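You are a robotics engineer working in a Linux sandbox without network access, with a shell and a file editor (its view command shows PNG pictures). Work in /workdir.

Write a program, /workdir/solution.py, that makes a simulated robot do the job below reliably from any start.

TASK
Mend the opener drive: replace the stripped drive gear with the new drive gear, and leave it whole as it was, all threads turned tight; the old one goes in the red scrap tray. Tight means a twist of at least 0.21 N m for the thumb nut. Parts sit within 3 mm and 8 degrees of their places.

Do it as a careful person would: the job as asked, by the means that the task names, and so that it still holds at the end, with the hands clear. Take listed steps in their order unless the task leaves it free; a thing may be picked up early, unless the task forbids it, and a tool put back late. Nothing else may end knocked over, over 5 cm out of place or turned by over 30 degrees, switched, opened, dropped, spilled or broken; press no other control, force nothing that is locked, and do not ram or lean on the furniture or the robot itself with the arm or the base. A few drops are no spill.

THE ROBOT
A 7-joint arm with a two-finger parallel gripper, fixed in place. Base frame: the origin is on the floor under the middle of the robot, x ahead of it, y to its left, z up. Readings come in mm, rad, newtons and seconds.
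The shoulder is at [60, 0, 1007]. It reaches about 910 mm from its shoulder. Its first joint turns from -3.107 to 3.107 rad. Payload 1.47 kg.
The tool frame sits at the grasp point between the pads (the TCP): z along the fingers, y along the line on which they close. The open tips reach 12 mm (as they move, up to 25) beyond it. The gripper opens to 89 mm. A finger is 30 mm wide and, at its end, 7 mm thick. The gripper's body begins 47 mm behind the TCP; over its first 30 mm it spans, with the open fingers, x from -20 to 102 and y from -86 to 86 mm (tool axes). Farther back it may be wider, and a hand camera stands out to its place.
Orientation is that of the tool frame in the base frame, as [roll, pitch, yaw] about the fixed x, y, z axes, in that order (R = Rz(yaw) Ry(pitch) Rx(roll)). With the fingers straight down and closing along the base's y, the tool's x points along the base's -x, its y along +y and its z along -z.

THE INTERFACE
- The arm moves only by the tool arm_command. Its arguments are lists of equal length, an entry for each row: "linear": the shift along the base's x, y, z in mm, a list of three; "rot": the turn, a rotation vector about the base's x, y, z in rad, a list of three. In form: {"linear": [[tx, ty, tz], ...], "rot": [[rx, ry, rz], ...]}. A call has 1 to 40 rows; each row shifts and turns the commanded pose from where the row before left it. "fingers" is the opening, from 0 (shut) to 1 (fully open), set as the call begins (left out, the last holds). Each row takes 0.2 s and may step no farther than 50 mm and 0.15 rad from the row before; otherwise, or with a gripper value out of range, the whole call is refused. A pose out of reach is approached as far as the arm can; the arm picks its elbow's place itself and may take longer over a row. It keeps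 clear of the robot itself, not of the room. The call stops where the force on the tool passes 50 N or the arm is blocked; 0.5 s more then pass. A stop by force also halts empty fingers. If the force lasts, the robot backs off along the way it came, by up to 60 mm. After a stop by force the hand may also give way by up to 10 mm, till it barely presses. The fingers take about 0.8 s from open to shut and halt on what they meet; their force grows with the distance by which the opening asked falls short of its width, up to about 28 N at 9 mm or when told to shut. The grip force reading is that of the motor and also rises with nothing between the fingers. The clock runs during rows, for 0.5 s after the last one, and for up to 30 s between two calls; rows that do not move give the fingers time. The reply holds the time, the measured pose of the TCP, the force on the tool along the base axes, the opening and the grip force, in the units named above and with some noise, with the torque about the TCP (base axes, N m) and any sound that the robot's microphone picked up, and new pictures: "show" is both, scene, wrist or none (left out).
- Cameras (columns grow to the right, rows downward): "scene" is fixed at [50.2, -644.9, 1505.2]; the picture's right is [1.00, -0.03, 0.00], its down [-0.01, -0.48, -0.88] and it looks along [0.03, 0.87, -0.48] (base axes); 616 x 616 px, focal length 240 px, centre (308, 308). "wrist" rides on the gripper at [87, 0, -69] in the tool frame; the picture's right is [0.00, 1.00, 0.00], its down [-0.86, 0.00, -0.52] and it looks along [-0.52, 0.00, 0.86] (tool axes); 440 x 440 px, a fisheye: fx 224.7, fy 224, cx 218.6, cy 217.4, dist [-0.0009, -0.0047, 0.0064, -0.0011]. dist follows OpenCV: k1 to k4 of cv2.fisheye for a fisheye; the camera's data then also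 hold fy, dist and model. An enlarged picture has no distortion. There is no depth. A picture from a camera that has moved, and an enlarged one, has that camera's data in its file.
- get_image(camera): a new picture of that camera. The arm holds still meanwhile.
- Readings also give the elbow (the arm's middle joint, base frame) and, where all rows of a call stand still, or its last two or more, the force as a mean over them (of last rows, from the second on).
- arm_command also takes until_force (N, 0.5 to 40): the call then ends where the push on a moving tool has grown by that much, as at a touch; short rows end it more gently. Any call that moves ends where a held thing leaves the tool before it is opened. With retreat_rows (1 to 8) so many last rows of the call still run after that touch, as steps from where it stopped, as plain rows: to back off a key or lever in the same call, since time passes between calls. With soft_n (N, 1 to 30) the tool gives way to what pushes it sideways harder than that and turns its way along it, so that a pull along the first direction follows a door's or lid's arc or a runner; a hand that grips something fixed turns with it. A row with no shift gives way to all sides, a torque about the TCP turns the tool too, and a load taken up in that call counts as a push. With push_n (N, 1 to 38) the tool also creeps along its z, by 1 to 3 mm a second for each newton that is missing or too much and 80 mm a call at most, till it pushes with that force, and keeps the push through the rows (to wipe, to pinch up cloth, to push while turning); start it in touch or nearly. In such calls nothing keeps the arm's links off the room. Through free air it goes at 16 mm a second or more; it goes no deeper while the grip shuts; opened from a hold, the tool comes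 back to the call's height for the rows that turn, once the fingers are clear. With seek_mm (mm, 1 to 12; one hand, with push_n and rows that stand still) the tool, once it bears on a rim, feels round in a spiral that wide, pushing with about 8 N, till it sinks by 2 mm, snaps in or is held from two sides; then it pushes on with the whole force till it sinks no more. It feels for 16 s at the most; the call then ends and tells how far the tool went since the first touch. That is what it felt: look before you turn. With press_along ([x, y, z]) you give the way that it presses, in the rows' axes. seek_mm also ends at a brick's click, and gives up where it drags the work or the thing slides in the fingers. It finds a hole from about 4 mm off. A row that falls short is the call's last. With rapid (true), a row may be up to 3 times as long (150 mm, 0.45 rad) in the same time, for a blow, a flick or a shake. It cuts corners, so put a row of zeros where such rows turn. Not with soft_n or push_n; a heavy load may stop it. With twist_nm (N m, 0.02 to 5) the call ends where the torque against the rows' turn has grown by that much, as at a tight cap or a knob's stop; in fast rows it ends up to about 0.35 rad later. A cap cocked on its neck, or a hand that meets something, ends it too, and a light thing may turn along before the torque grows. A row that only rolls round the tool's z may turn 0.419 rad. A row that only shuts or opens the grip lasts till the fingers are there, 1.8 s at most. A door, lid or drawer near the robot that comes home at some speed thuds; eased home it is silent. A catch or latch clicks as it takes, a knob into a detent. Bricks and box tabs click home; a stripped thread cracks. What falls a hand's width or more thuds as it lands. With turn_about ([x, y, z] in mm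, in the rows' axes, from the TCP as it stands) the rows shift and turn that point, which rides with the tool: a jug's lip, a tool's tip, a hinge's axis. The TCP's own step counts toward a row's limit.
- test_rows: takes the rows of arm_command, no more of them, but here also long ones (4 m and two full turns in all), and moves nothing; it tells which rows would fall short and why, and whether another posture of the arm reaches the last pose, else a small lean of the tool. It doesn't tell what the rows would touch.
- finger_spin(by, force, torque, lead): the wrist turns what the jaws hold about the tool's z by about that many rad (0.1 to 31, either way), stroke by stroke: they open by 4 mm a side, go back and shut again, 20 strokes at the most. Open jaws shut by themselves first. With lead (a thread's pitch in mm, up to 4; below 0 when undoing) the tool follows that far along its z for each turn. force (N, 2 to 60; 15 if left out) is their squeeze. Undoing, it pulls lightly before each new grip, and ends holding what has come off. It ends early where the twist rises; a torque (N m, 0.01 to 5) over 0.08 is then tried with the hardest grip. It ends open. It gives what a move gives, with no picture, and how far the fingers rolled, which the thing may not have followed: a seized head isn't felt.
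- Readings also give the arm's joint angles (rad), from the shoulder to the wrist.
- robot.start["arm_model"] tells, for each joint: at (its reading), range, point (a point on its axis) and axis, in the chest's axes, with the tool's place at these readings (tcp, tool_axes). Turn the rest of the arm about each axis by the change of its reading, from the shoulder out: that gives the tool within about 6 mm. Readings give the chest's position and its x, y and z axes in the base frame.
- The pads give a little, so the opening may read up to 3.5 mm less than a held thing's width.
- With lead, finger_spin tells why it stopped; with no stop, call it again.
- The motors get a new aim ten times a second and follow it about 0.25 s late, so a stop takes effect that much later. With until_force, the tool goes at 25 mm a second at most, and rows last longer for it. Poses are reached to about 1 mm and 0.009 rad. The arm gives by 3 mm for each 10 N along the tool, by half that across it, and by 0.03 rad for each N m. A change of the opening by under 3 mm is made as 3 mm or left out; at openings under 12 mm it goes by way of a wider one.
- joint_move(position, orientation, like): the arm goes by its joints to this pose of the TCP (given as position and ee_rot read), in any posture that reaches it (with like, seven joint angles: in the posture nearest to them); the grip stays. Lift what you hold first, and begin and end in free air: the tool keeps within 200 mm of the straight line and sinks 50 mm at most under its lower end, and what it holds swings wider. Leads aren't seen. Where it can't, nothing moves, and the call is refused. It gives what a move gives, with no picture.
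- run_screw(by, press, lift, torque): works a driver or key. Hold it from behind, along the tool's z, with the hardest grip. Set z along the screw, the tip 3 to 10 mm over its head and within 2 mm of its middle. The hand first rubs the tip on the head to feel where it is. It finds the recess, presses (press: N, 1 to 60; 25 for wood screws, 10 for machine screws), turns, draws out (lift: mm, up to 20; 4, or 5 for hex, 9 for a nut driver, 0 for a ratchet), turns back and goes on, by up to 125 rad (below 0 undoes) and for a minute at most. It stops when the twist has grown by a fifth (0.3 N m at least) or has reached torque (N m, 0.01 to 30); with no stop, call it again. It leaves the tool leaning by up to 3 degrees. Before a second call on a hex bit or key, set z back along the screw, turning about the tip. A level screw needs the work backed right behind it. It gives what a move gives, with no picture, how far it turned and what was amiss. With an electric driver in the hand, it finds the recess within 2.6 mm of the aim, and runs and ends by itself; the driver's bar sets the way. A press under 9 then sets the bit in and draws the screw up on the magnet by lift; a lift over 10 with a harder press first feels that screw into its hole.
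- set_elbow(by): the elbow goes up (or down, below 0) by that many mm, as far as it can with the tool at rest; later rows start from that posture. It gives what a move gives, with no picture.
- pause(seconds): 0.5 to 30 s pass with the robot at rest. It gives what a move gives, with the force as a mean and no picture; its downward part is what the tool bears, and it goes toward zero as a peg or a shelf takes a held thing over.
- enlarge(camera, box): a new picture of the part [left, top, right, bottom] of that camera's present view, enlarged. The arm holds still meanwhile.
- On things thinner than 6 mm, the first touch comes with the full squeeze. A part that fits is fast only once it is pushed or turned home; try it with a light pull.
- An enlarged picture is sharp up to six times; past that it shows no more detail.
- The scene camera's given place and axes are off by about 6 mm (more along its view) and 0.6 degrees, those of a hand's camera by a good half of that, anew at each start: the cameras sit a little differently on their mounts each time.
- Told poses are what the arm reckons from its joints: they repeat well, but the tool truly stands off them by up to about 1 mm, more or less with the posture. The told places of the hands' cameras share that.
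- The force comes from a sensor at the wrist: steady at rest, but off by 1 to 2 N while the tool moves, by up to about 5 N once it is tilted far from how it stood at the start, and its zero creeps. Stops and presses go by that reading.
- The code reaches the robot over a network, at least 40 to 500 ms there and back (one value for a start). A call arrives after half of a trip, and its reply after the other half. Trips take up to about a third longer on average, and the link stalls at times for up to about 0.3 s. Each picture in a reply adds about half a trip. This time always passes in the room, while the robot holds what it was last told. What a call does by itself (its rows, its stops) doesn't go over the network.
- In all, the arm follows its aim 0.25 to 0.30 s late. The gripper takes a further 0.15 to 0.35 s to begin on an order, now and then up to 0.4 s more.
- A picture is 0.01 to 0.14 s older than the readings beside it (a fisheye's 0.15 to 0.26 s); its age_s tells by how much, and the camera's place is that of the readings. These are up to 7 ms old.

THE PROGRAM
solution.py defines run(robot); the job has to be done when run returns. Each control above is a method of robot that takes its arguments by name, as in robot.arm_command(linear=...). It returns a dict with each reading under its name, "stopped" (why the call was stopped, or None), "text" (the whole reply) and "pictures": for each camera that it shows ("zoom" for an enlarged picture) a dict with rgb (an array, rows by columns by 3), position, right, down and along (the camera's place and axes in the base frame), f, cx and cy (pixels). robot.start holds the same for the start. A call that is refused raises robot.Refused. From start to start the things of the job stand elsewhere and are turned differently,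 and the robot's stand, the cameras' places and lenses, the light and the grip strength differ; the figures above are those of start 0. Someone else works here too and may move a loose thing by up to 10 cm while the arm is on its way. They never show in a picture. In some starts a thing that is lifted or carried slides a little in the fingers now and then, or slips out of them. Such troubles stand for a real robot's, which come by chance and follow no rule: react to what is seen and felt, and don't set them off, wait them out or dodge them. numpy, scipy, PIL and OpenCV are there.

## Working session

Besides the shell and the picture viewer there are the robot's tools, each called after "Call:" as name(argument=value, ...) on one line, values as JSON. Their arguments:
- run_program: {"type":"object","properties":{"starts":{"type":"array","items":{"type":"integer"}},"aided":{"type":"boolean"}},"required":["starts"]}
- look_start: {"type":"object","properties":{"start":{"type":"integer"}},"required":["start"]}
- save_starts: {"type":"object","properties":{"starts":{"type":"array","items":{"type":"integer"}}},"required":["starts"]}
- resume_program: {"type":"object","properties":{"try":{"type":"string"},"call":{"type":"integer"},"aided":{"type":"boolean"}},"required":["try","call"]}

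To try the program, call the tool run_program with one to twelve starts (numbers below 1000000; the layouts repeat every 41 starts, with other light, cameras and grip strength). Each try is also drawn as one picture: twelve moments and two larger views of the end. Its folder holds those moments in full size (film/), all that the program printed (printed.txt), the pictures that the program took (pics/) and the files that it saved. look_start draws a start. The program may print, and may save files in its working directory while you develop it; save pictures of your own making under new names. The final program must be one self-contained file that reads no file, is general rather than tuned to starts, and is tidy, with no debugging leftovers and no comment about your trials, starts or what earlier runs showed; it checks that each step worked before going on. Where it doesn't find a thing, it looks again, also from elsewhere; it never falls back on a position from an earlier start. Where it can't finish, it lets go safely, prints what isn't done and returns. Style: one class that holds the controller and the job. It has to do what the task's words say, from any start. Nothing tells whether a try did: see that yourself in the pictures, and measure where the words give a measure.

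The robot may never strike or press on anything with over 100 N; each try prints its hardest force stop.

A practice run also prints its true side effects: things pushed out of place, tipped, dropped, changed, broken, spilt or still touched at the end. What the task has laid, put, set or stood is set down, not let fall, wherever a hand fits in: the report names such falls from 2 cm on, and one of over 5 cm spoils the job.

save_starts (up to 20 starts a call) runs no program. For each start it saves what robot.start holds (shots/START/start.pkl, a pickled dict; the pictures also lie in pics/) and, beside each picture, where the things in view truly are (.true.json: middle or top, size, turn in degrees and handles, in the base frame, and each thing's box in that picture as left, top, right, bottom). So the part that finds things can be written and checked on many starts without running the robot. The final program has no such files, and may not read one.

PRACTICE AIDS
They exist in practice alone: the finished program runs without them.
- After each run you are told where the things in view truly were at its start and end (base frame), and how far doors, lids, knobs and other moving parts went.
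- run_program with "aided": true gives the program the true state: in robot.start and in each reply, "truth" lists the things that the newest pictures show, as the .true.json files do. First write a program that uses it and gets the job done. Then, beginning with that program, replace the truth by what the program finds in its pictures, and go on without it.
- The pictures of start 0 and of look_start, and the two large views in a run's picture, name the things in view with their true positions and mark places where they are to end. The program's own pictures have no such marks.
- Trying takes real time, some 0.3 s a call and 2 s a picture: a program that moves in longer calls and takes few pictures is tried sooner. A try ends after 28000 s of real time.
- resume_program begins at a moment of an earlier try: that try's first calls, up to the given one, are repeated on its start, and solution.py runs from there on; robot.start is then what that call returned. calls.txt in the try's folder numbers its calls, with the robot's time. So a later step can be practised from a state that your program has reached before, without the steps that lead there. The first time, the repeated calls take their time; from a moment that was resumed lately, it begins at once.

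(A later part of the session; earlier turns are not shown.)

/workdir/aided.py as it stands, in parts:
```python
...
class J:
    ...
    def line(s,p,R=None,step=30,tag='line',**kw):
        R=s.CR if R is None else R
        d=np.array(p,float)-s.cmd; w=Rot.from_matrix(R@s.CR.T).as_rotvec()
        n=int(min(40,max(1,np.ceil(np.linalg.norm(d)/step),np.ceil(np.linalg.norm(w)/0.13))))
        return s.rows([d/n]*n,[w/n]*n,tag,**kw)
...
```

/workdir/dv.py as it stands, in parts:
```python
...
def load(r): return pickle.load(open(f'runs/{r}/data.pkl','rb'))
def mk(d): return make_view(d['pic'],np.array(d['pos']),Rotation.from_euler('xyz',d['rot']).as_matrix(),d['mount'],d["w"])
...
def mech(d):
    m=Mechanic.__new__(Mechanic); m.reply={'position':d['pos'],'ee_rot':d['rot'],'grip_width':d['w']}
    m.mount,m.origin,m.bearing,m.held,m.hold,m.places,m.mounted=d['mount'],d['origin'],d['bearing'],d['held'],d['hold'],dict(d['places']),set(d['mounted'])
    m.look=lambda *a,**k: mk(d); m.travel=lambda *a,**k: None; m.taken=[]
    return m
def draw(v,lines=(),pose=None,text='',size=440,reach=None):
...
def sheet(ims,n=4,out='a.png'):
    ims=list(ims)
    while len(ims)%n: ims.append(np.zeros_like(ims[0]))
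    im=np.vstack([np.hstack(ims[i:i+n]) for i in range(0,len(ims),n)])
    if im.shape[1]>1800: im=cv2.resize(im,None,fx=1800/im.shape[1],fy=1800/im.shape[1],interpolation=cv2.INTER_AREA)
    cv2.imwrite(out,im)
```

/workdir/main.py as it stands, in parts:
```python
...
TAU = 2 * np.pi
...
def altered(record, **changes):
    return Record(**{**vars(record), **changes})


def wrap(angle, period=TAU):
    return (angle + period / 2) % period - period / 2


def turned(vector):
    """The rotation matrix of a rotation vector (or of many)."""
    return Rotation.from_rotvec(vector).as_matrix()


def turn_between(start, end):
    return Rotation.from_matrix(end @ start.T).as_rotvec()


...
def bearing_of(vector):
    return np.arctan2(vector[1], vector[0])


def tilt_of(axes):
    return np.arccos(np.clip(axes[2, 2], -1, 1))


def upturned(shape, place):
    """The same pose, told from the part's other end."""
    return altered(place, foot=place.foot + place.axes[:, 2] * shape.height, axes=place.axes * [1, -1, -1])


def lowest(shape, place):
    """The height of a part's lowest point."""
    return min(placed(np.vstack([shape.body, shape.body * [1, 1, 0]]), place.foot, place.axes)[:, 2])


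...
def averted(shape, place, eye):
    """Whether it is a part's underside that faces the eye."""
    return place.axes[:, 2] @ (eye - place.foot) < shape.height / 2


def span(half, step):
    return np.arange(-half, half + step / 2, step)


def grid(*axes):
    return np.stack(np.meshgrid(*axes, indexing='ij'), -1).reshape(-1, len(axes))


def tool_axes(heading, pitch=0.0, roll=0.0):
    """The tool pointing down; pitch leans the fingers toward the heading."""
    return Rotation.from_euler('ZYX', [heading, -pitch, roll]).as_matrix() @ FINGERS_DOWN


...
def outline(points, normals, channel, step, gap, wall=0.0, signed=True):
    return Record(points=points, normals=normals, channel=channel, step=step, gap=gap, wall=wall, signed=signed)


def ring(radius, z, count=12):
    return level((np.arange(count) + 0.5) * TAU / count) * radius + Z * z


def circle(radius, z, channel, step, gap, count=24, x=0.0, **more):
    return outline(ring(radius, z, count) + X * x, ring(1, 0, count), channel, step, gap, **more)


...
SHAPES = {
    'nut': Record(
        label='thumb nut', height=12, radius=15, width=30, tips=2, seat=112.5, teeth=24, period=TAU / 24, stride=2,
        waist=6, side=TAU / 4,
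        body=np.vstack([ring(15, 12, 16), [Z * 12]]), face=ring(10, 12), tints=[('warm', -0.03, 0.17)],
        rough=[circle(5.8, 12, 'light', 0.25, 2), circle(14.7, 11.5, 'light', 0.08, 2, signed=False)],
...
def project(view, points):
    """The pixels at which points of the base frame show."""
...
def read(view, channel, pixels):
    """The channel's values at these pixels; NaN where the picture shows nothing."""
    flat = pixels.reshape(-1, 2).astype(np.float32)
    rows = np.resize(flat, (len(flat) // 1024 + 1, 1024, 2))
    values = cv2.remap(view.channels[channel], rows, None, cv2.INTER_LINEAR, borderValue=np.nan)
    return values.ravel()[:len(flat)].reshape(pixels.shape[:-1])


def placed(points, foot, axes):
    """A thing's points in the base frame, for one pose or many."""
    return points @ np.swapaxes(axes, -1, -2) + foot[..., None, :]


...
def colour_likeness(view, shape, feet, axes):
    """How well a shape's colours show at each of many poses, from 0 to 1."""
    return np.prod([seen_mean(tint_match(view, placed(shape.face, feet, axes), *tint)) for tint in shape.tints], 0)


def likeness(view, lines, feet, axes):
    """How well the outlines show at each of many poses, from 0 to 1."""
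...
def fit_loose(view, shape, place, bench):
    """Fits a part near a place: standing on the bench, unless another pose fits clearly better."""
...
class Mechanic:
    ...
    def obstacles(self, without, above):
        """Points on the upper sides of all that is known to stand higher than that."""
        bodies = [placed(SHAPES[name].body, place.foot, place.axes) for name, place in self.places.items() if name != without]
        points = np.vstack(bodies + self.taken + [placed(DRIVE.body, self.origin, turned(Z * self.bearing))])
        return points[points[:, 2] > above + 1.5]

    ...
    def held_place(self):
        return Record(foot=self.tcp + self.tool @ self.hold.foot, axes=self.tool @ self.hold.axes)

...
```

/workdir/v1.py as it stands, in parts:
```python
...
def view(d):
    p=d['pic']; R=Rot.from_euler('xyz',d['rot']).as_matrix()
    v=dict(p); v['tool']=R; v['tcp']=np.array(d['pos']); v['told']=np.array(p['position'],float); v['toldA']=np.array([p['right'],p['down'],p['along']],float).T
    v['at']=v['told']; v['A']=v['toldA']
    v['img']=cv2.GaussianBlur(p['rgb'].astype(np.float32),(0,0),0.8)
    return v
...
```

View /workdir/a.png

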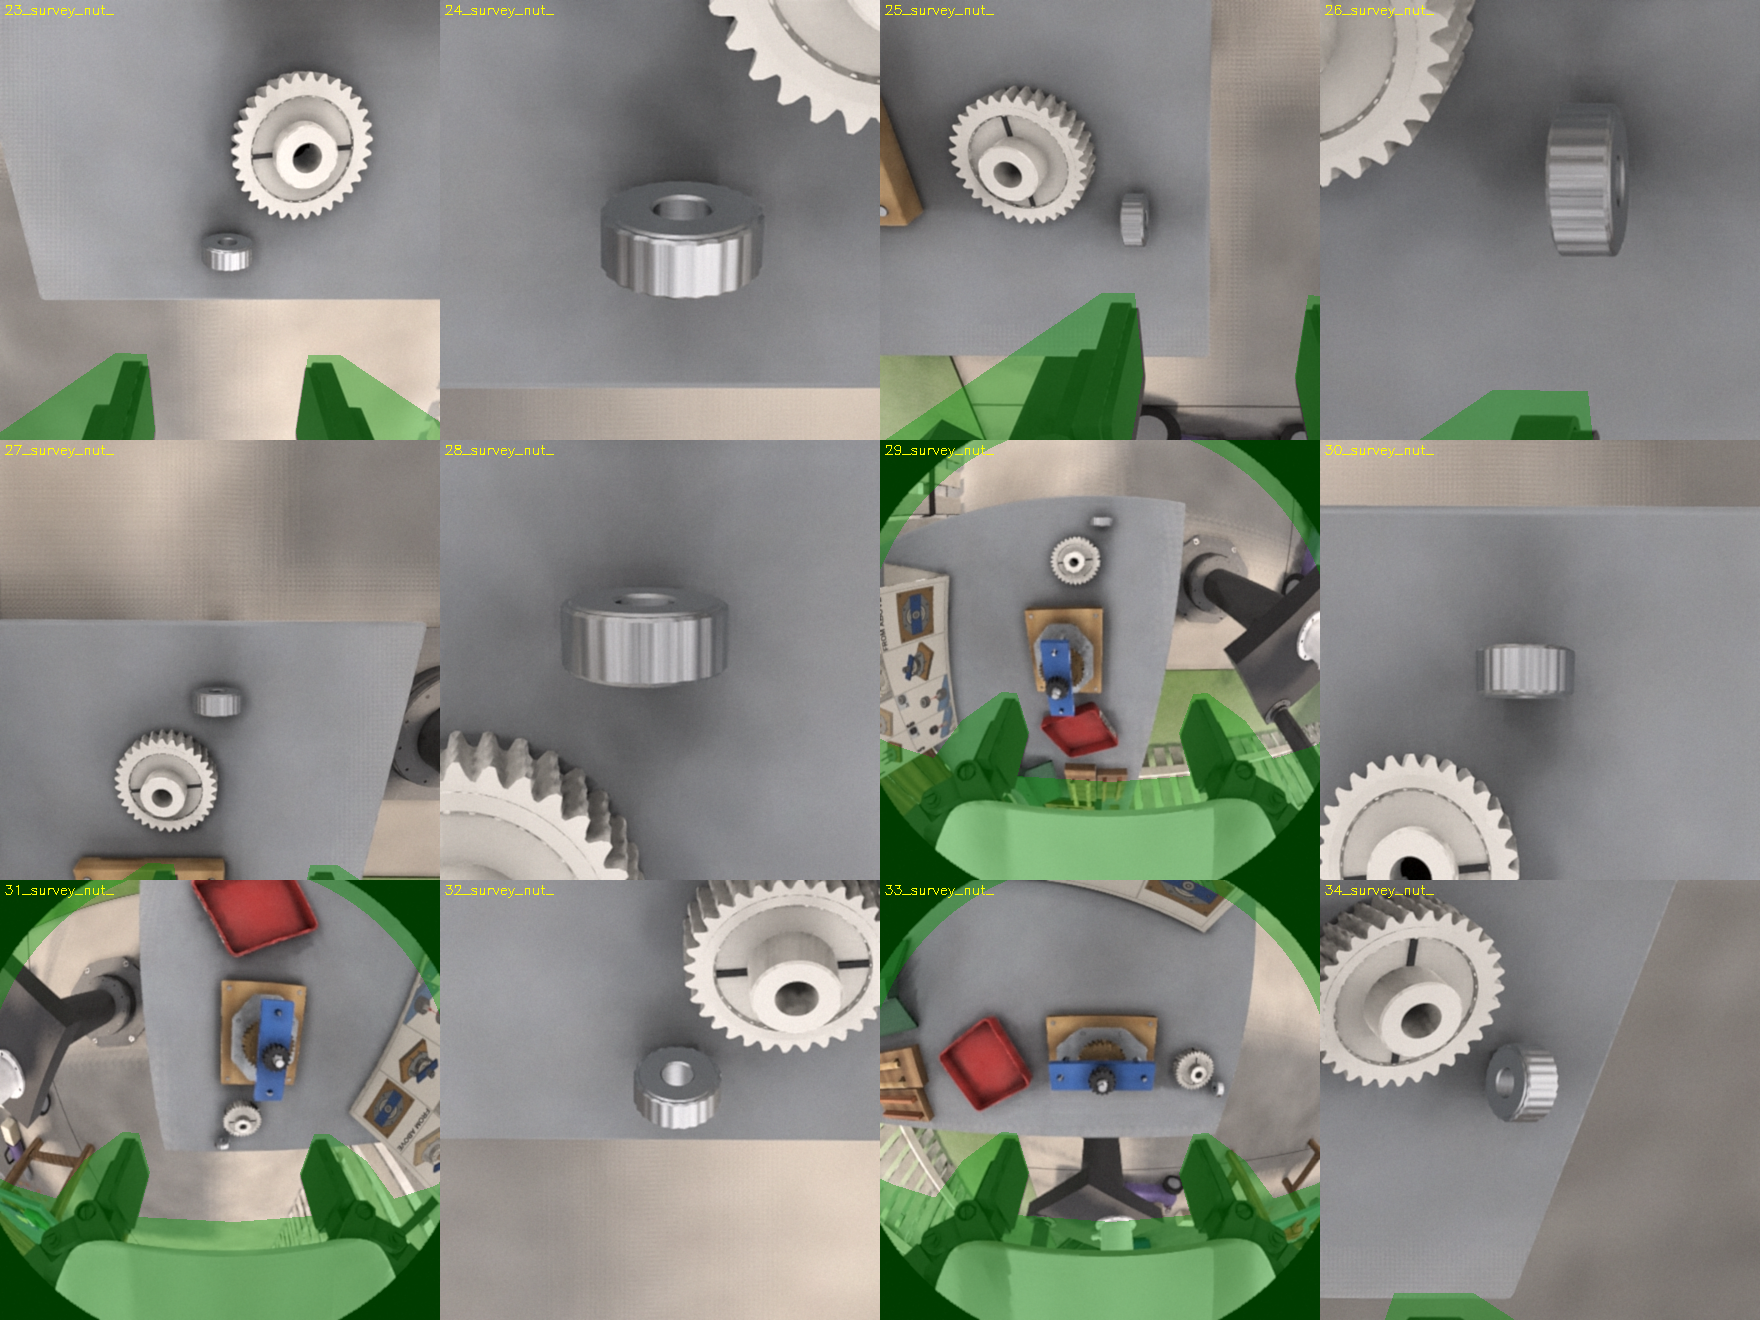

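```bash
cd /workdir; python - <<'E'
from dv import *
D=load('023_start43'); E=load('023_start42')
ims=[draw(mk(D[k]),text=D[k]['tag']) for k in (54,58,60,62,69,70,73,75,35,36,39,41)]
sheet(ims,4)
E
```

```text
(no output)
```

View /workdir/a.png

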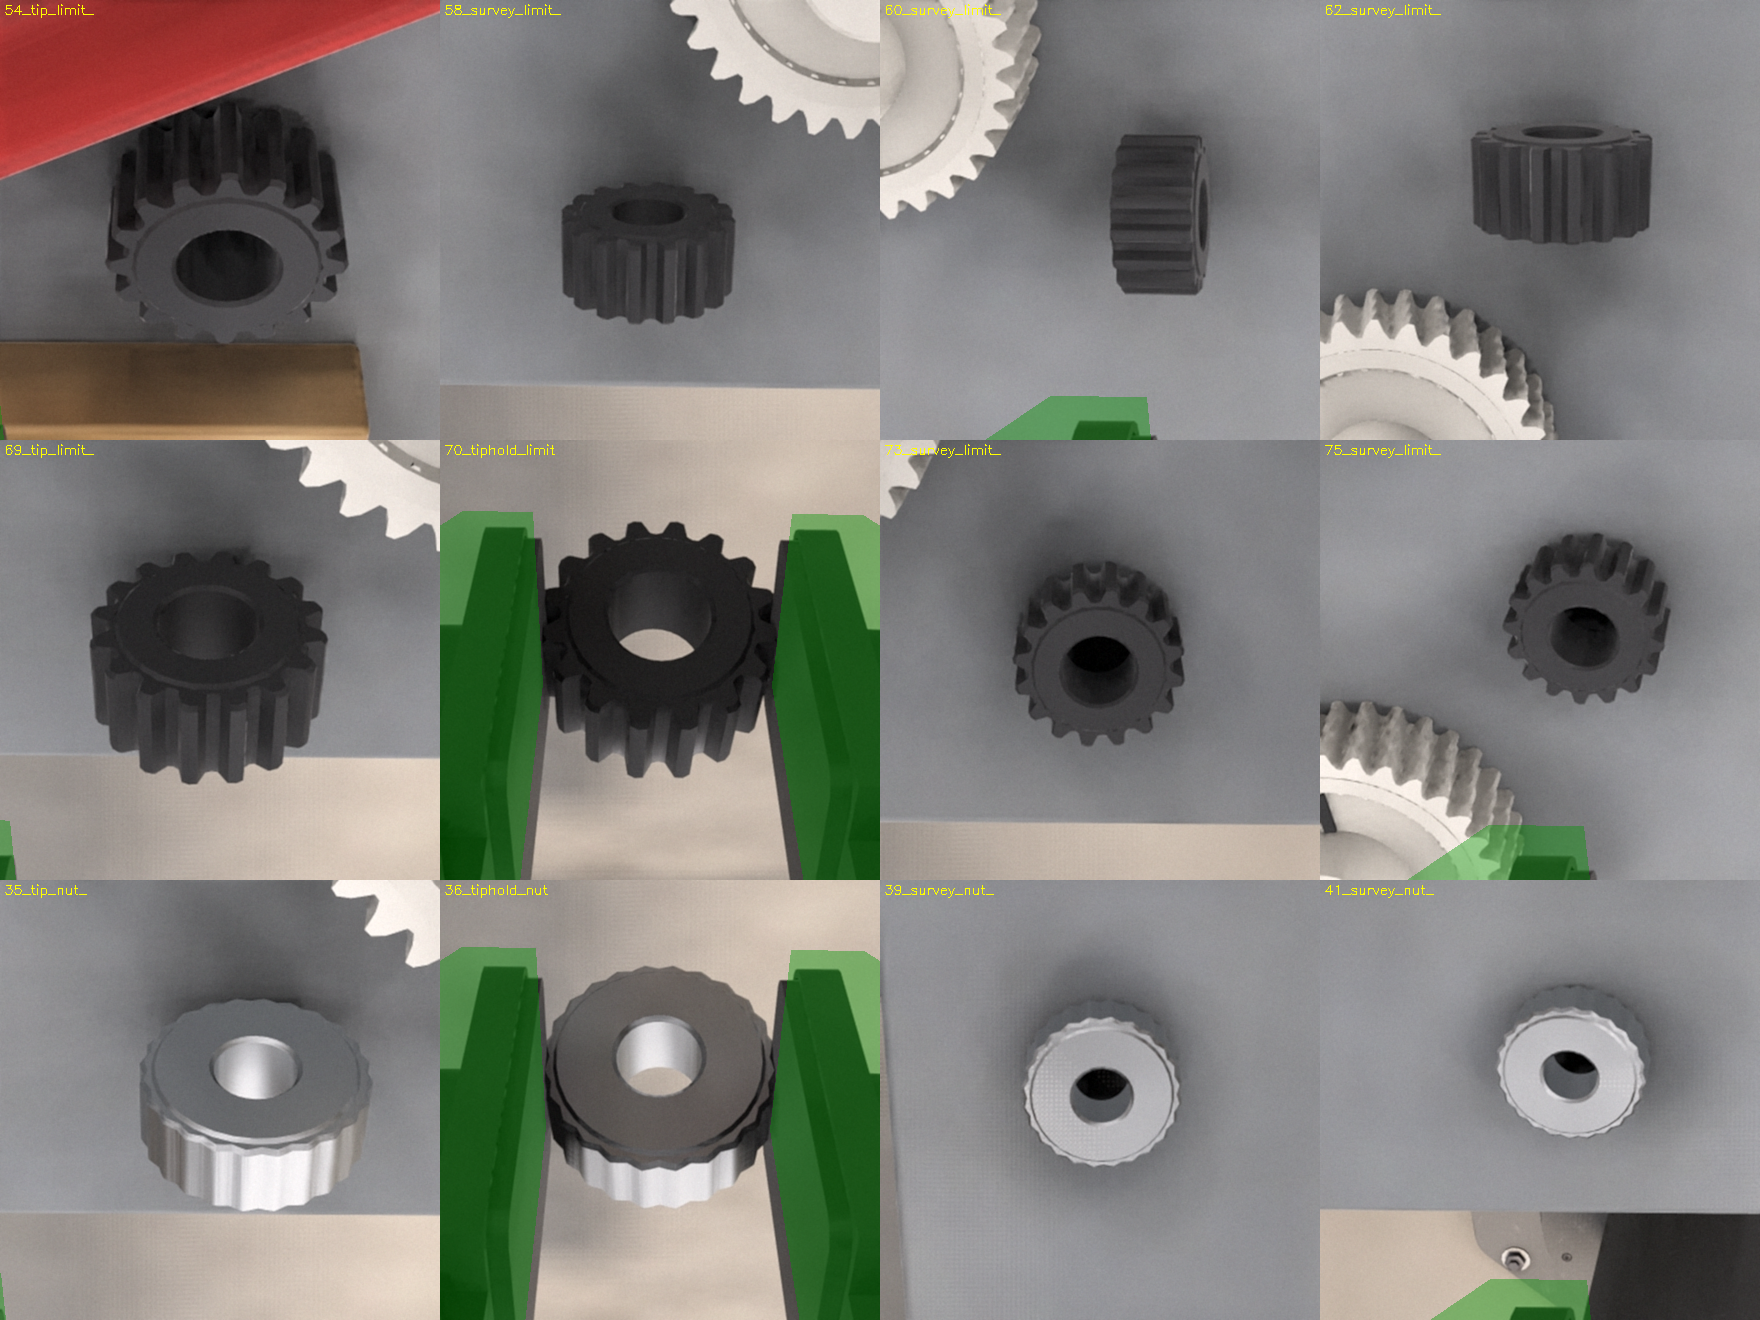

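```bash
cd /workdir; cat > ik.py <<'E'
from main import *
import pickle
from scipy.optimize import least_squares
np.set_printoptions(precision=2,suppress=True,linewidth=200)
M=pickle.load(open('shots/0/start.pkl','rb'))['arm_model']
def fk(q):
    R=np.eye(3);t=np.zeros(3)
    for a,p,d in zip(M['axis'],M['point'],np.array(q)-M['at']):
        r=turned(np.array(a)*d); p=np.array(p)
        t=t+R@(p-r@p); R=R@r
    return R@M['tcp']+t+[0,0,1006.9], R@np.array(M['tool_axes']).T
def ik(p,T,q0):
    def f(x):
        q=np.insert(x,2,0.0); P,R=fk(q); return np.r_[(P-p)/100,turn_between(R,T)]
    r=least_squares(f,np.delete(q0,2)); return np.insert(r.x,2,0.0),r.cost
if __name__=='__main__':
  for rad in (380,450,550,650):
    for sw in (0.7,0.9,1.1,1.3,1.5,1.7):
        out=[]
        for z in (905,765):
            p=np.array([60+rad,0,z]); h=-np.pi+sw
            q=np.array([0,.3,0,1.4,0,1.4,-sw])
            for pitch in np.linspace(0,-1.1,8): q,c=ik(p,tool_axes(h,pitch),q)
            out.append(q)
        print(rad,sw,*out,c>1e-4)
E
python ik.py
```

```text
380 0.7 [-0.41 -0.33  0.    2.85  1.64  0.93 -2.43] [-0.45  0.29  0.    2.72  1.92  1.05 -3.  ] False
380 0.9 [-0.5  -0.2   0.    2.73  1.42  1.1  -2.45] [-0.5   0.34  0.    2.62  1.65  1.08 -2.93] False
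380 1.1 [-0.54 -0.08  0.    2.6   1.23  1.23 -2.48] [-0.52  0.4   0.    2.5   1.41  1.13 -2.87] False
380 1.3 [-0.55  0.04  0.    2.45  1.07  1.35 -2.5 ] [-0.52  0.46  0.    2.38  1.2   1.19 -2.83] False
380 1.5 [-0.53  0.15  0.    2.3   0.93  1.47 -2.53] [-0.5   0.53  0.    2.25  1.01  1.27 -2.8 ] False
380 1.7 [-0.49  0.26  0.    2.15  0.81  1.58 -2.57] [-0.47  0.6   0.    2.11  0.85  1.37 -2.78] False
450 0.7 [-0.31 -0.1   0.    2.62  1.73  0.87 -2.45] [-0.35  0.39  0.    2.52  1.98  1.   -2.9 ] False
450 0.9 [-0.39 -0.    0.    2.52  1.49  1.04 -2.43] [-0.4   0.44  0.    2.42  1.69  1.04 -2.83] False
450 1.1 [-0.44  0.1   0.    2.39  1.29  1.19 -2.43] [-0.43  0.51  0.    2.3   1.44  1.11 -2.77] False
450 1.3 [-0.46  0.21  0.    2.24  1.12  1.33 -2.44] [-0.44  0.58  0.    2.17  1.23  1.2  -2.72] False
450 1.5 [-0.45  0.32  0.    2.07  0.98  1.46 -2.46] [-0.43  0.65  0.    2.02  1.04  1.31 -2.69] False
450 1.7 [-0.43  0.43  0.    1.9   0.86  1.6  -2.48] [-0.41  0.74  0.    1.86  0.88  1.42 -2.67] False
550 0.7 [-0.23  0.18  0.    2.29  1.76  0.81 -2.39] [-0.25  0.56  0.    2.2   1.98  0.91 -2.74] False
550 0.9 [-0.3   0.25  0.    2.19  1.52  0.98 -2.34] [-0.3   0.61  0.    2.1   1.69  0.99 -2.66] False
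550 1.1 [-0.35  0.35  0.    2.05  1.32  1.15 -2.32] [-0.34  0.68  0.    1.97  1.45  1.1  -2.59] False
550 1.3 [-0.37  0.46  0.    1.88  1.16  1.32 -2.31] [-0.36  0.77  0.    1.81  1.23  1.22 -2.54] False
550 1.5 [-0.38  0.58  0.    1.68  1.02  1.49 -2.32] [-0.37  0.87  0.    1.62  1.06  1.37 -2.51] False
550 1.7 [-0.37  0.72  0.    1.46  0.9   1.67 -2.33] [-0.36  0.98  0.    1.4   0.91  1.53 -2.49] False
650 0.7 [-0.18  0.44  0.    1.93  1.7   0.76 -2.25] [-0.19  0.76  0.    1.83  1.9   0.82 -2.55] False
650 0.9 [-0.24  0.52  0.    1.81  1.48  0.95 -2.2 ] [-0.24  0.82  0.    1.72  1.63  0.95 -2.46] False
650 1.1 [-0.29  0.62  0.    1.65  1.3   1.14 -2.17] [-0.28  0.91  0.    1.57  1.4   1.09 -2.38] False
650 1.3 [-0.32  0.75  0.    1.43  1.15  1.35 -2.14] [-0.31  1.02  0.    1.35  1.21  1.27 -2.32] False
650 1.5 [-0.33  0.92  0.    1.14  1.04  1.56 -2.12] [-0.32  1.18  0.    1.05  1.05  1.47 -2.26] False
650 1.7 [-0.34  1.23  0.    0.6   0.98  1.85 -2.02] [-0.33  1.55  0.    0.37  0.96  1.77 -2.11] True
```

```bash
cd /workdir; python - <<'E'
from dv import *
E=load('023_start42'); F=load('023_start51')
ims=[draw(mk(E[k]),text=E[k]['tag']) for k in (36,37,38,40)]+[draw(mk(F[k]),text=F[k]['tag']) for k in (56,60,61,72)]
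sheet(ims,4)
E
```

```text
(no output)
```

View /workdir/a.png

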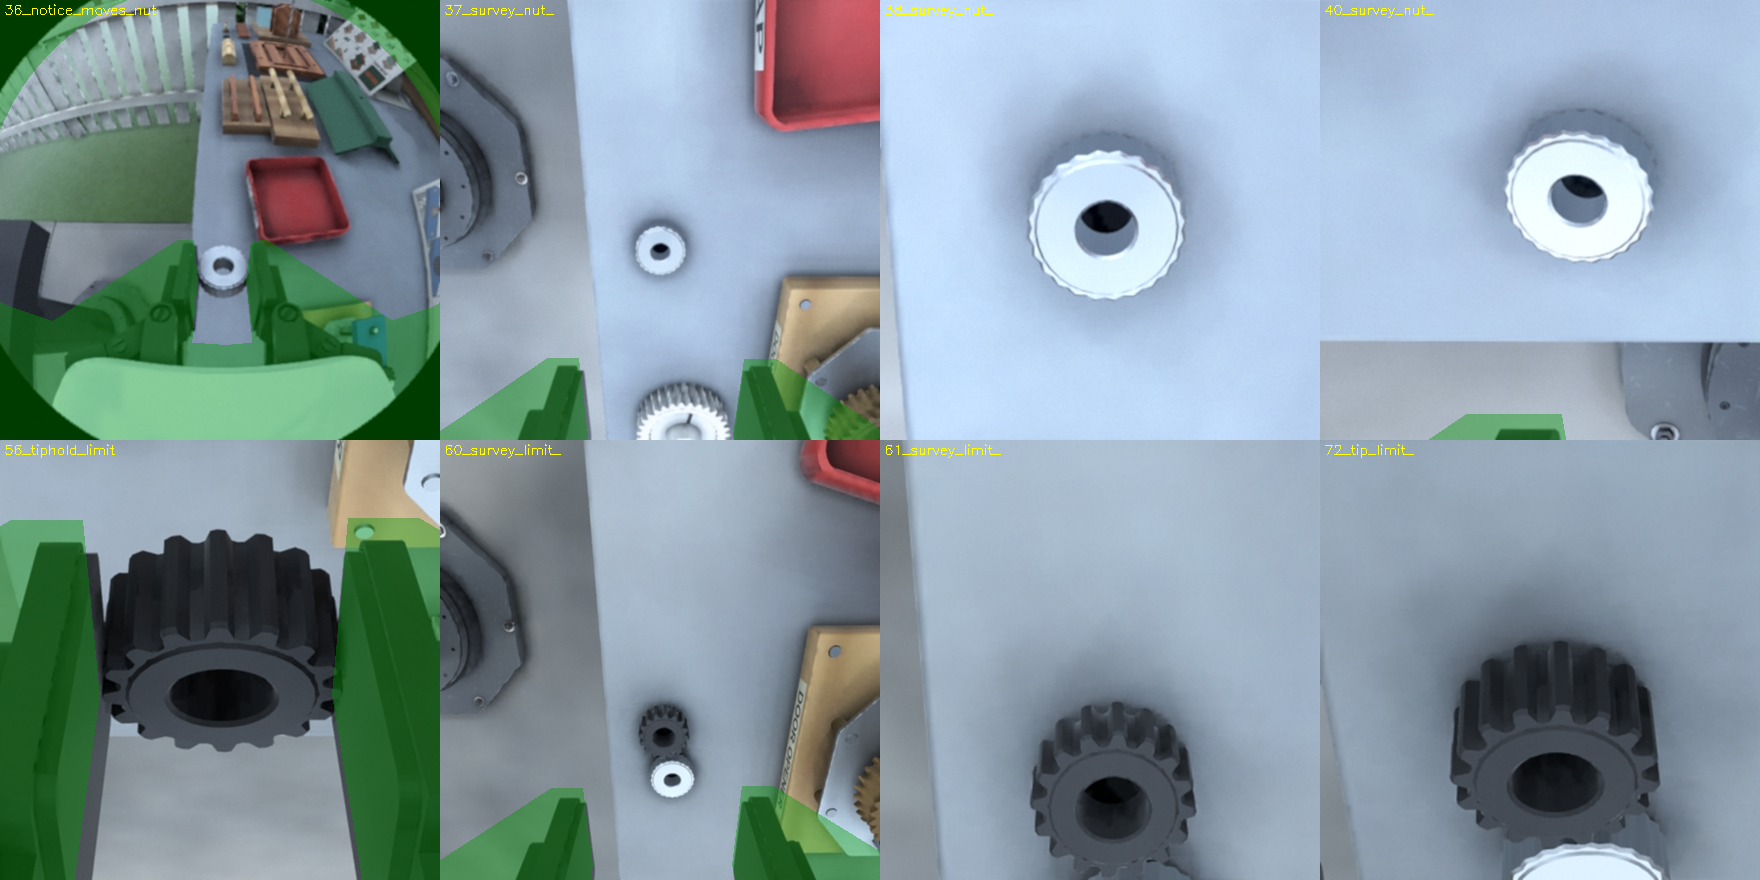

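```bash
cd /workdir; cat > w1.py <<'E'
from dv import *
def lying(name, ends, channel, step, signed, wall, arc=1.0):
    """ends: (radius, x) of both rims"""
    a=np.linspace(-arc,arc,9); lines=[]
    for gap in (1.5,):
        for (r,x),s in zip(ends,(-1,1)):
            lines.append(outline(np.c_[a*0+x,r*np.sin(a),r+r*np.cos(a)],np.outer(a*0+s,X),channel,step,gap,signed=signed,wall=wall*2*r*np.cos(a)[:,None] if wall else 0.0))
        r,x=np.linspace(*ends,7)[1:-1].T
        lines.append(outline(np.vstack([np.c_[x,s*r,r] for s in (-1,1)]),np.repeat([-Y,Y],5,0),channel,step,gap,signed=signed and wall))
    return altered(SHAPES[name],rough=lines,period=TAU/2,face=grid(np.linspace(ends[0][1],ends[1][1],4)[1:3],[-4,4],[2*ends[0][0]-.5]))
L={'nut':lying('nut',((14.6,-5.5),(14.6,5.5)),'light',-0.15,True,0,0.7),'limit':lying('limit',((15,-7.8),(15,7.8)),'light',0.3,True,1)}
def po(view, line, foot, axes):
    points, normals = placed(line.points, foot, axes), line.normals @ np.swapaxes(axes, -1, -2)
    facing = ((view.eye - points) * normals).sum(-1, keepdims=True) > 0
    return points - facing * line.wall * axes[..., None, :, 2], normals
main.placed_outline=po
def srch(view,shape,centre,half,stride,dy):
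    offsets = grid(span(half, stride), span(half, stride), [0]); feet=centre+offsets
    turns = turned(np.outer(np.arange(0, shape.period, dy), Z))
    scores=np.hstack([[likeness(view, shape.rough, some, axes) * colour_likeness(view, shape, some, axes) for axes in turns] for some in np.array_split(feet, len(feet) // 2000 + 1)])
    best, places = scores.max(0), []
    while len(places) < 4 and best.max() > 0:
        k = np.argmax(best)
        places.append(Record(score=best[k], foot=feet[k], axes=turns[np.argmax(scores[:, k])]))
        best[np.linalg.norm(feet - feet[k], axis=1) < shape.radius] = 0
    return places
if __name__=='__main__':
  for r in ('023_start42','023_start43','023_start51'):
    D=load(r)
    for name in ('nut','limit'):
        ks=[k for k,d in enumerate(D) if 'survey_'+name in d['tag']][:12]
        if r=='023_start51' and name=='limit': continue
        for k in ks:
            d=D[k]; v=mk(d); p=d['places'][name]; mid=p.foot+p.axes[:,2]*SHAPES[name].height/2; mid[2]=d['origin'][2]
            wide=d['pic'].get('model')=='fisheye'; half=200 if wide else 110 if (k-ks[0]) in (0,2,4) else 12
            t=time.time(); f=srch(v,L[name],mid,half,3 if half>20 else 1,0.26 if half>20 else .1)
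            print(r,d['tag'],half,' '.join('%.2f(%.0f,%.0f°)'%(q.score,np.linalg.norm(q.foot-mid),np.degrees(wrap(bearing_of(q.axes[:,0])-bearing_of(p.axes[:,2]),np.pi))) for q in f),'%.1fs'%(time.time()-t))
E
python w1.py
```

```text
023_start42 22_survey_nut_ 110 0.81(1,-0°) 0.73(99,-0°) 0.61(100,-31°) 0.58(145,-46°) 0.2s
023_start42 23_survey_nut_ 12 0.82(3,-0°) 0.25(12,-0°) 0.08(17,-71°) 0.1s
023_start42 24_survey_nut_ 110 0.75(1,-0°) 0.45(101,89°) 0.45(145,-0°) 0.37(24,-0°) 0.2s
023_start42 25_survey_nut_ 12 0.85(1,11°) 0.27(14,34°) 0.21(16,57°) 0.21(14,74°) 0.1s
023_start42 26_survey_nut_ 110 0.96(1,-1°) 0.63(121,15°) 0.52(98,30°) 0.49(109,15°) 0.2s
023_start42 27_survey_nut_ 12 0.92(0,-3°) 0.25(15,74°) 0.20(15,-54°) 0.19(15,57°) 0.1s
023_start42 28_survey_nut_ 200 0.72(179,-16°) 0.64(174,59°) 0.64(2,15°) 0.63(154,30°) 0.7s
023_start42 29_survey_nut_ 12 0.80(2,6°) 0.33(15,63°) 0.33(16,11°) 0.16(14,-60°) 0.1s
023_start42 30_survey_nut_ 200 0.85(228,45°) 0.68(237,-0°) 0.66(3,15°) 0.61(154,45°) 0.7s
023_start42 31_survey_nut_ 12 0.89(2,-3°) 0.31(14,-60°) 0.28(16,63°) 0.20(17,-60°) 0.1s
023_start42 32_survey_nut_ 200 0.81(153,59°) 0.65(165,89°) 0.60(231,89°) 0.56(150,30°) 0.7s
023_start42 33_survey_nut_ 12 0.82(1,6°) 0.33(15,86°) 0.13(17,46°) 0.12(15,-31°) 0.1s
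023_start42 58_survey_limit_ 110 0.80(5,-0°) 0.43(13,-0°) 0.38(94,15°) 0.36(130,89°) 0.2s
023_start42 59_survey_limit_ 12 0.89(5,-0°) 0.42(12,-0°) 0.1s
023_start42 60_survey_limit_ 110 0.81(5,-0°) 0.34(77,-46°) 0.33(54,-61°) 0.30(20,30°) 0.2s
023_start42 61_survey_limit_ 12 0.86(5,5°) 0.26(14,17°) 0.22(12,-54°) 0.1s
023_start42 62_survey_limit_ 110 0.82(5,-0°) 0.36(40,-16°) 0.32(107,15°) 0.31(99,-0°) 0.2s
023_start42 63_survey_limit_ 12 0.84(4,-3°) 0.31(12,-3°) 0.23(17,57°) 0.15(13,-54°) 0.1s
023_start42 64_survey_limit_ 200 0.75(5,-0°) 0.47(188,15°) 0.35(42,-31°) 0.34(145,-31°) 0.8s
023_start42 65_survey_limit_ 12 0.88(4,-3°) 0.32(12,-3°) 0.20(17,74°) 0.16(13,-48°) 0.1s
023_start42 66_survey_limit_ 200 0.75(5,-2°) 0.40(155,15°) 0.38(86,-31°) 0.34(139,-16°) 0.8s
023_start42 67_survey_limit_ 12 0.92(7,-0°) 0.35(10,-3°) 0.17(17,68°) 0.1s
023_start42 68_survey_limit_ 200 0.71(5,-0°) 0.35(149,15°) 0.33(41,-0°) 0.32(175,-0°) 0.8s
023_start42 69_survey_limit_ 12 0.93(7,-0°) 0.35(10,-3°) 0.16(17,68°) 0.1s
023_start43 23_survey_nut_ 110 0.79(90,14°) 0.78(67,29°) 0.76(4,-16°) 0.62(73,60°) 0.2s
023_start43 24_survey_nut_ 12 0.86(5,3°) 0.28(11,37°) 0.1s
023_start43 25_survey_nut_ 110 0.81(6,-1°) 0.69(79,-16°) 0.69(78,60°) 0.67(64,90°) 0.2s
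023_start43 26_survey_nut_ 12 0.86(5,-9°) 0.26(12,3°) 0.20(14,-60°) 0.11(16,31°) 0.1s
023_start43 27_survey_nut_ 110 0.88(1,-1°) 0.85(81,-16°) 0.78(47,-1°) 0.74(117,60°) 0.2s
023_start43 28_survey_nut_ 12 0.88(6,-3°) 0.39(10,-32°) 0.23(12,45°) 0.1s
023_start43 29_survey_nut_ 200 0.83(6,-1°) 0.77(76,-75°) 0.69(54,-75°) 0.68(70,44°) 0.7s
023_start43 30_survey_nut_ 12 0.95(3,3°) 0.22(12,14°) 0.1s
023_start43 31_survey_nut_ 200 0.90(194,-46°) 0.71(73,-31°) 0.65(63,44°) 0.65(13,60°) 0.7s
023_start43 32_survey_nut_ 12 0.83(4,-3°) 0.35(16,79°) 0.26(12,62°) 0.07(13,-9°) 0.1s
023_start43 33_survey_nut_ 200 0.85(208,-1°) 0.75(6,29°) 0.73(20,45°) 0.72(67,75°) 0.7s
023_start43 34_survey_nut_ 12 0.75(10,14°) 0.38(13,-20°) 0.28(11,-55°) 0.12(12,8°) 0.1s
023_start43 57_survey_limit_ 110 0.79(3,-1°) 0.34(19,60°) 0.33(69,-46°) 0.30(83,-1°) 0.2s
023_start43 58_survey_limit_ 12 0.91(3,-3°) 0.24(17,-78°) 0.20(13,2°) 0.16(16,25°) 0.1s
023_start43 59_survey_limit_ 110 0.57(1,-1°) 0.40(79,-1°) 0.32(19,60°) 0.32(18,-1°) 0.2s
023_start43 60_survey_limit_ 12 0.69(1,2°) 0.33(17,2°) 0.27(16,2°) 0.14(15,-72°) 0.1s
023_start43 61_survey_limit_ 110 0.59(3,14°) 0.43(77,14°) 0.42(134,29°) 0.34(24,75°) 0.2s
023_start43 62_survey_limit_ 12 0.83(3,2°) 0.25(14,8°) 0.16(15,73°) 0.1s
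023_start43 63_survey_limit_ 200 0.71(3,-1°) 0.43(155,89°) 0.41(168,-61°) 0.40(147,89°) 0.7s
023_start43 64_survey_limit_ 12 0.87(3,2°) 0.16(16,-72°) 0.15(13,-49°) 0.12(16,73°) 0.1s
023_start43 65_survey_limit_ 200 0.64(3,-1°) 0.46(17,75°) 0.36(197,44°) 0.34(111,-76°) 0.7s
023_start43 66_survey_limit_ 12 0.89(2,-3°) 0.40(16,-15°) 0.32(14,-15°) 0.12(17,42°) 0.1s
023_start43 67_survey_limit_ 200 0.59(2,89°) 0.41(20,-76°) 0.38(16,-31°) 0.36(67,14°) 0.7s
023_start43 68_survey_limit_ 12 0.75(3,-3°) 0.47(16,50°) 0.33(13,25°) 0.06(17,37°) 0.1s
023_start51 22_survey_nut_ 110 0.78(2,-1°) 0.55(108,-45°) 0.53(97,75°) 0.52(112,90°) 0.2s
023_start51 23_survey_nut_ 12 0.87(3,-9°) 0.21(12,37°) 0.20(13,-9°) 0.1s
023_start51 24_survey_nut_ 110 0.78(50,-31°) 0.73(4,-1°) 0.66(80,60°) 0.48(51,-60°) 0.2s
023_start51 25_survey_nut_ 12 0.84(2,3°) 0.31(16,-15°) 0.28(14,31°) 0.1s
023_start51 26_survey_nut_ 110 0.89(2,-1°) 0.59(115,-1°) 0.58(105,90°) 0.54(101,-45°) 0.2s
023_start51 27_survey_nut_ 12 0.85(3,3°) 0.26(17,-20°) 0.21(12,57°) 0.1s
023_start51 28_survey_nut_ 200 0.79(173,60°) 0.78(168,75°) 0.62(6,-31°) 0.60(134,29°) 0.8s
023_start51 29_survey_nut_ 12 0.85(3,-3°) 0.21(13,74°) 0.18(17,8°) 0.17(13,14°) 0.1s
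023_start51 30_survey_nut_ 200 0.83(183,-60°) 0.80(2,14°) 0.75(200,75°) 0.60(254,14°) 0.8s
023_start51 31_survey_nut_ 12 0.91(3,3°) 0.28(12,57°) 0.23(17,26°) 0.1s
023_start51 32_survey_nut_ 200 0.80(117,14°) 0.66(3,-1°) 0.60(184,29°) 0.58(104,-60°) 0.8s
023_start51 33_survey_nut_ 12 0.80(3,-3°) 0.41(12,-72°) 0.40(14,8°) 0.22(16,20°) 0.1s
```

```bash
cd /workdir; cat > w2.py <<'E'
from w1 import *
def plain(v,q,R):
    l=read(v,'light',project(v,q.foot+ring(R,0,24)))
    return np.mean(np.abs(l-np.nanmedian(l))<0.15)
ims=[]
for r in ('023_start42','023_start43','023_start51'):
    D=load(r); name='nut'
    ks=[k for k,d in enumerate(D) if 'survey_'+name in d['tag']][:12]
    for k in ks[0::2]:
        d=D[k]; v=mk(d); p=d['places'][name]; mid=p.foot+p.axes[:,2]*SHAPES[name].height/2; mid[2]=d['origin'][2]
        wide=d['pic'].get('model')=='fisheye'; half=250 if wide else 110
        f=srch(v,L[name],mid,half,3,0.26); m=mech(d); ob=m.obstacles(name,0)
        print(r,d['tag'],half,' '.join('%.2f(%.0f| room %.0f plain %.2f)'%(q.score,np.linalg.norm(q.foot-mid),np.linalg.norm((ob-q.foot)[:,:2],axis=1).min(),plain(v,q,30)) for q in f))
        im=draw(v,text=d['tag'])
        for q in f:
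            x,y=project(v,q.foot+Z*28)*440/v.lens['rgb'].shape[0]; cv2.circle(im,(int(x),int(y)),9,(0,0,255),1)
        ims.append(im)
sheet(ims[3:6]+ims[7:8]+ims[9:12]+ims[15:16],4)
# unsigned exact fits
for r,name,k in (('023_start42','nut',34),('023_start43','nut',35),('023_start51','nut',34),('023_start42','limit',70),('023_start43','limit',69)):
  for kk in (k,k+1):
    d=load(r)[kk]; v=mk(d); s=SHAPES[name]
    p=d['places'][name] if kk==k else mech(d).held_place()
    if averted(s,p,v.eye): p=upturned(s,p)
    for sh in (s,altered(s,rough=[altered(l,signed=False) for l in s.rough],exact=[altered(l,signed=False) for l in s.exact])):
        q=fit_loose(v,sh,p,d['origin'][2]); print(r,d['tag'],'%.2f'%q.score,q.foot-p.foot,'%.0f'%np.degrees(tilt_of(q.axes)),'%.1f'%(lowest(s,q)-d['origin'][2]))
E
python w2.py
```

```text
023_start42 22_survey_nut_ 110 0.81(1| room 87 plain 1.00) 0.73(99| room 156 plain 0.50) 0.61(100| room 166 plain 0.62) 0.58(145| room 3 plain 0.38)
023_start42 24_survey_nut_ 110 0.75(1| room 87 plain 1.00) 0.45(101| room 53 plain 0.12) 0.45(145| room 3 plain 0.29) 0.37(24| room 96 plain 0.62)
023_start42 26_survey_nut_ 110 0.96(1| room 87 plain 0.92) 0.63(121| room 6 plain 0.29) 0.52(98| room 98 plain 0.25) 0.49(109| room 5 plain 0.21)
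023_start42 28_survey_nut_ 250 0.71(180| room 4 plain 0.50) 0.68(4| room 90 plain 0.88) 0.66(173| room 6 plain 0.50) 0.64(184| room 2 plain 0.54)
023_start42 30_survey_nut_ 250 0.86(228| room 2 plain 0.58) 0.75(1| room 90 plain 0.83) 0.65(241| room 1 plain 0.58) 0.62(152| room 4 plain 0.58)
023_start42 32_survey_nut_ 250 0.83(153| room 6 plain 0.79) 0.66(163| room 1 plain 0.62) 0.59(229| room 1 plain 0.67) 0.58(136| room 5 plain 0.46)
023_start43 23_survey_nut_ 110 0.79(90| room 5 plain 0.38) 0.78(67| room 4 plain 0.62) 0.76(4| room 31 plain 0.83) 0.62(73| room 5 plain 0.50)
023_start43 25_survey_nut_ 110 0.81(6| room 32 plain 0.83) 0.69(79| room 3 plain 0.46) 0.69(78| room 3 plain 0.67) 0.67(64| room 4 plain 0.58)
023_start43 27_survey_nut_ 110 0.88(1| room 34 plain 0.79) 0.85(81| room 3 plain 1.00) 0.78(47| room 3 plain 0.54) 0.74(117| room 134 plain 0.50)
023_start43 29_survey_nut_ 250 0.82(5| room 30 plain 0.75) 0.79(278| room 3 plain 0.17) 0.79(73| room 6 plain 0.62) 0.73(52| room 5 plain 0.42)
023_start43 31_survey_nut_ 250 0.87(195| room 4 plain 0.79) 0.71(72| room 4 plain 0.29) 0.66(14| room 22 plain 0.50) 0.65(71| room 5 plain 0.54)
023_start43 33_survey_nut_ 250 0.81(208| room 4 plain 0.54) 0.76(7| room 31 plain 0.71) 0.74(65| room 5 plain 0.42) 0.70(21| room 17 plain 0.50)
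023_start51 22_survey_nut_ 110 0.78(2| room 86 plain 1.00) 0.55(108| room 155 plain 0.54) 0.53(97| room 159 plain 0.67) 0.52(112| room 3 plain 0.67)
023_start51 24_survey_nut_ 110 0.78(50| room 124 plain 0.42) 0.73(4| room 81 plain 0.96) 0.66(80| room 115 plain 0.29) 0.48(51| room 113 plain 0.33)
023_start51 26_survey_nut_ 110 0.89(2| room 86 plain 1.00) 0.59(115| room 200 plain 0.38) 0.58(105| room 171 plain 0.62) 0.54(101| room 185 plain 0.42)
023_start51 28_survey_nut_ 250 0.82(172| room 0 plain 0.50) 0.73(167| room 3 plain 0.50) 0.68(4| room 86 plain 0.96) 0.66(232| room 7 plain 0.58)
023_start51 30_survey_nut_ 250 0.84(181| room 1 plain 0.71) 0.83(1| room 86 plain 1.00) 0.73(199| room 3 plain 0.42) 0.63(202| room 4 plain 0.50)
023_start51 32_survey_nut_ 250 0.84(114| room 3 plain 0.92) 0.69(234| room 4 plain 0.62) 0.68(251| room 5 plain 0.58) 0.61(3| room 82 plain 1.00)
023_start42 34_tip_nut_ 0.15 [2.97 1.23 3.55] 89 3.6
023_start42 34_tip_nut_ 0.73 [1.69 1.65 1.42] 90 1.4
023_start42 35_tiphold_nut 0.26 [ 2.25 -1.16  1.12] 91 136.7
023_start42 35_tiphold_nut 0.80 [ 0.63 -0.46  0.26] 90 135.8
023_start43 35_tip_nut_ 0.13 [0.73 3.87 1.97] 92 1.5
023_start43 35_tip_nut_ 0.66 [-0.7   6.7   5.51] 92 5.0
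023_start43 36_tiphold_nut 0.12 [-0.91  1.09  0.79] 91 136.6
023_start43 36_tiphold_nut 0.89 [-1.15  1.15  0.51] 90 136.5
023_start51 34_tip_nut_ 0.11 [-1.61 -1.3   2.78] 94 1.8
023_start51 34_tip_nut_ 0.64 [ 1.97 -6.1  -4.58] 87 -4.7
023_start51 35_tiphold_nut 0.23 [ 1.68 -1.09  1.23] 97 135.9
023_start51 35_tiphold_nut 0.91 [ 1.11 -0.45  0.82] 91 136.7
023_start42 70_tip_limit_ 0.80 [-2.58 -5.3  -0.32] 91 -0.8
023_start42 70_tip_limit_ 0.50 [ -9.32  -4.69 -10.79] 78 -10.6
023_start42 71_tiphold_limit 0.46 [ 1.32 -0.2   2.8 ] 91 137.6
023_start42 71_tiphold_limit 0.87 [-1.43 -0.04  0.79] 91 135.5
023_start43 69_tip_limit_ 0.61 [-1.18 -2.54 -0.56] 90 -0.8
023_start43 69_tip_limit_ 0.89 [-1.58 -2.14  0.15] 90 -0.2
023_start43 70_tiphold_limit 0.39 [-1.27  0.66  1.74] 91 136.8
023_start43 70_tiphold_limit 0.83 [-0.78 -0.26  0.83] 90 136.1
```

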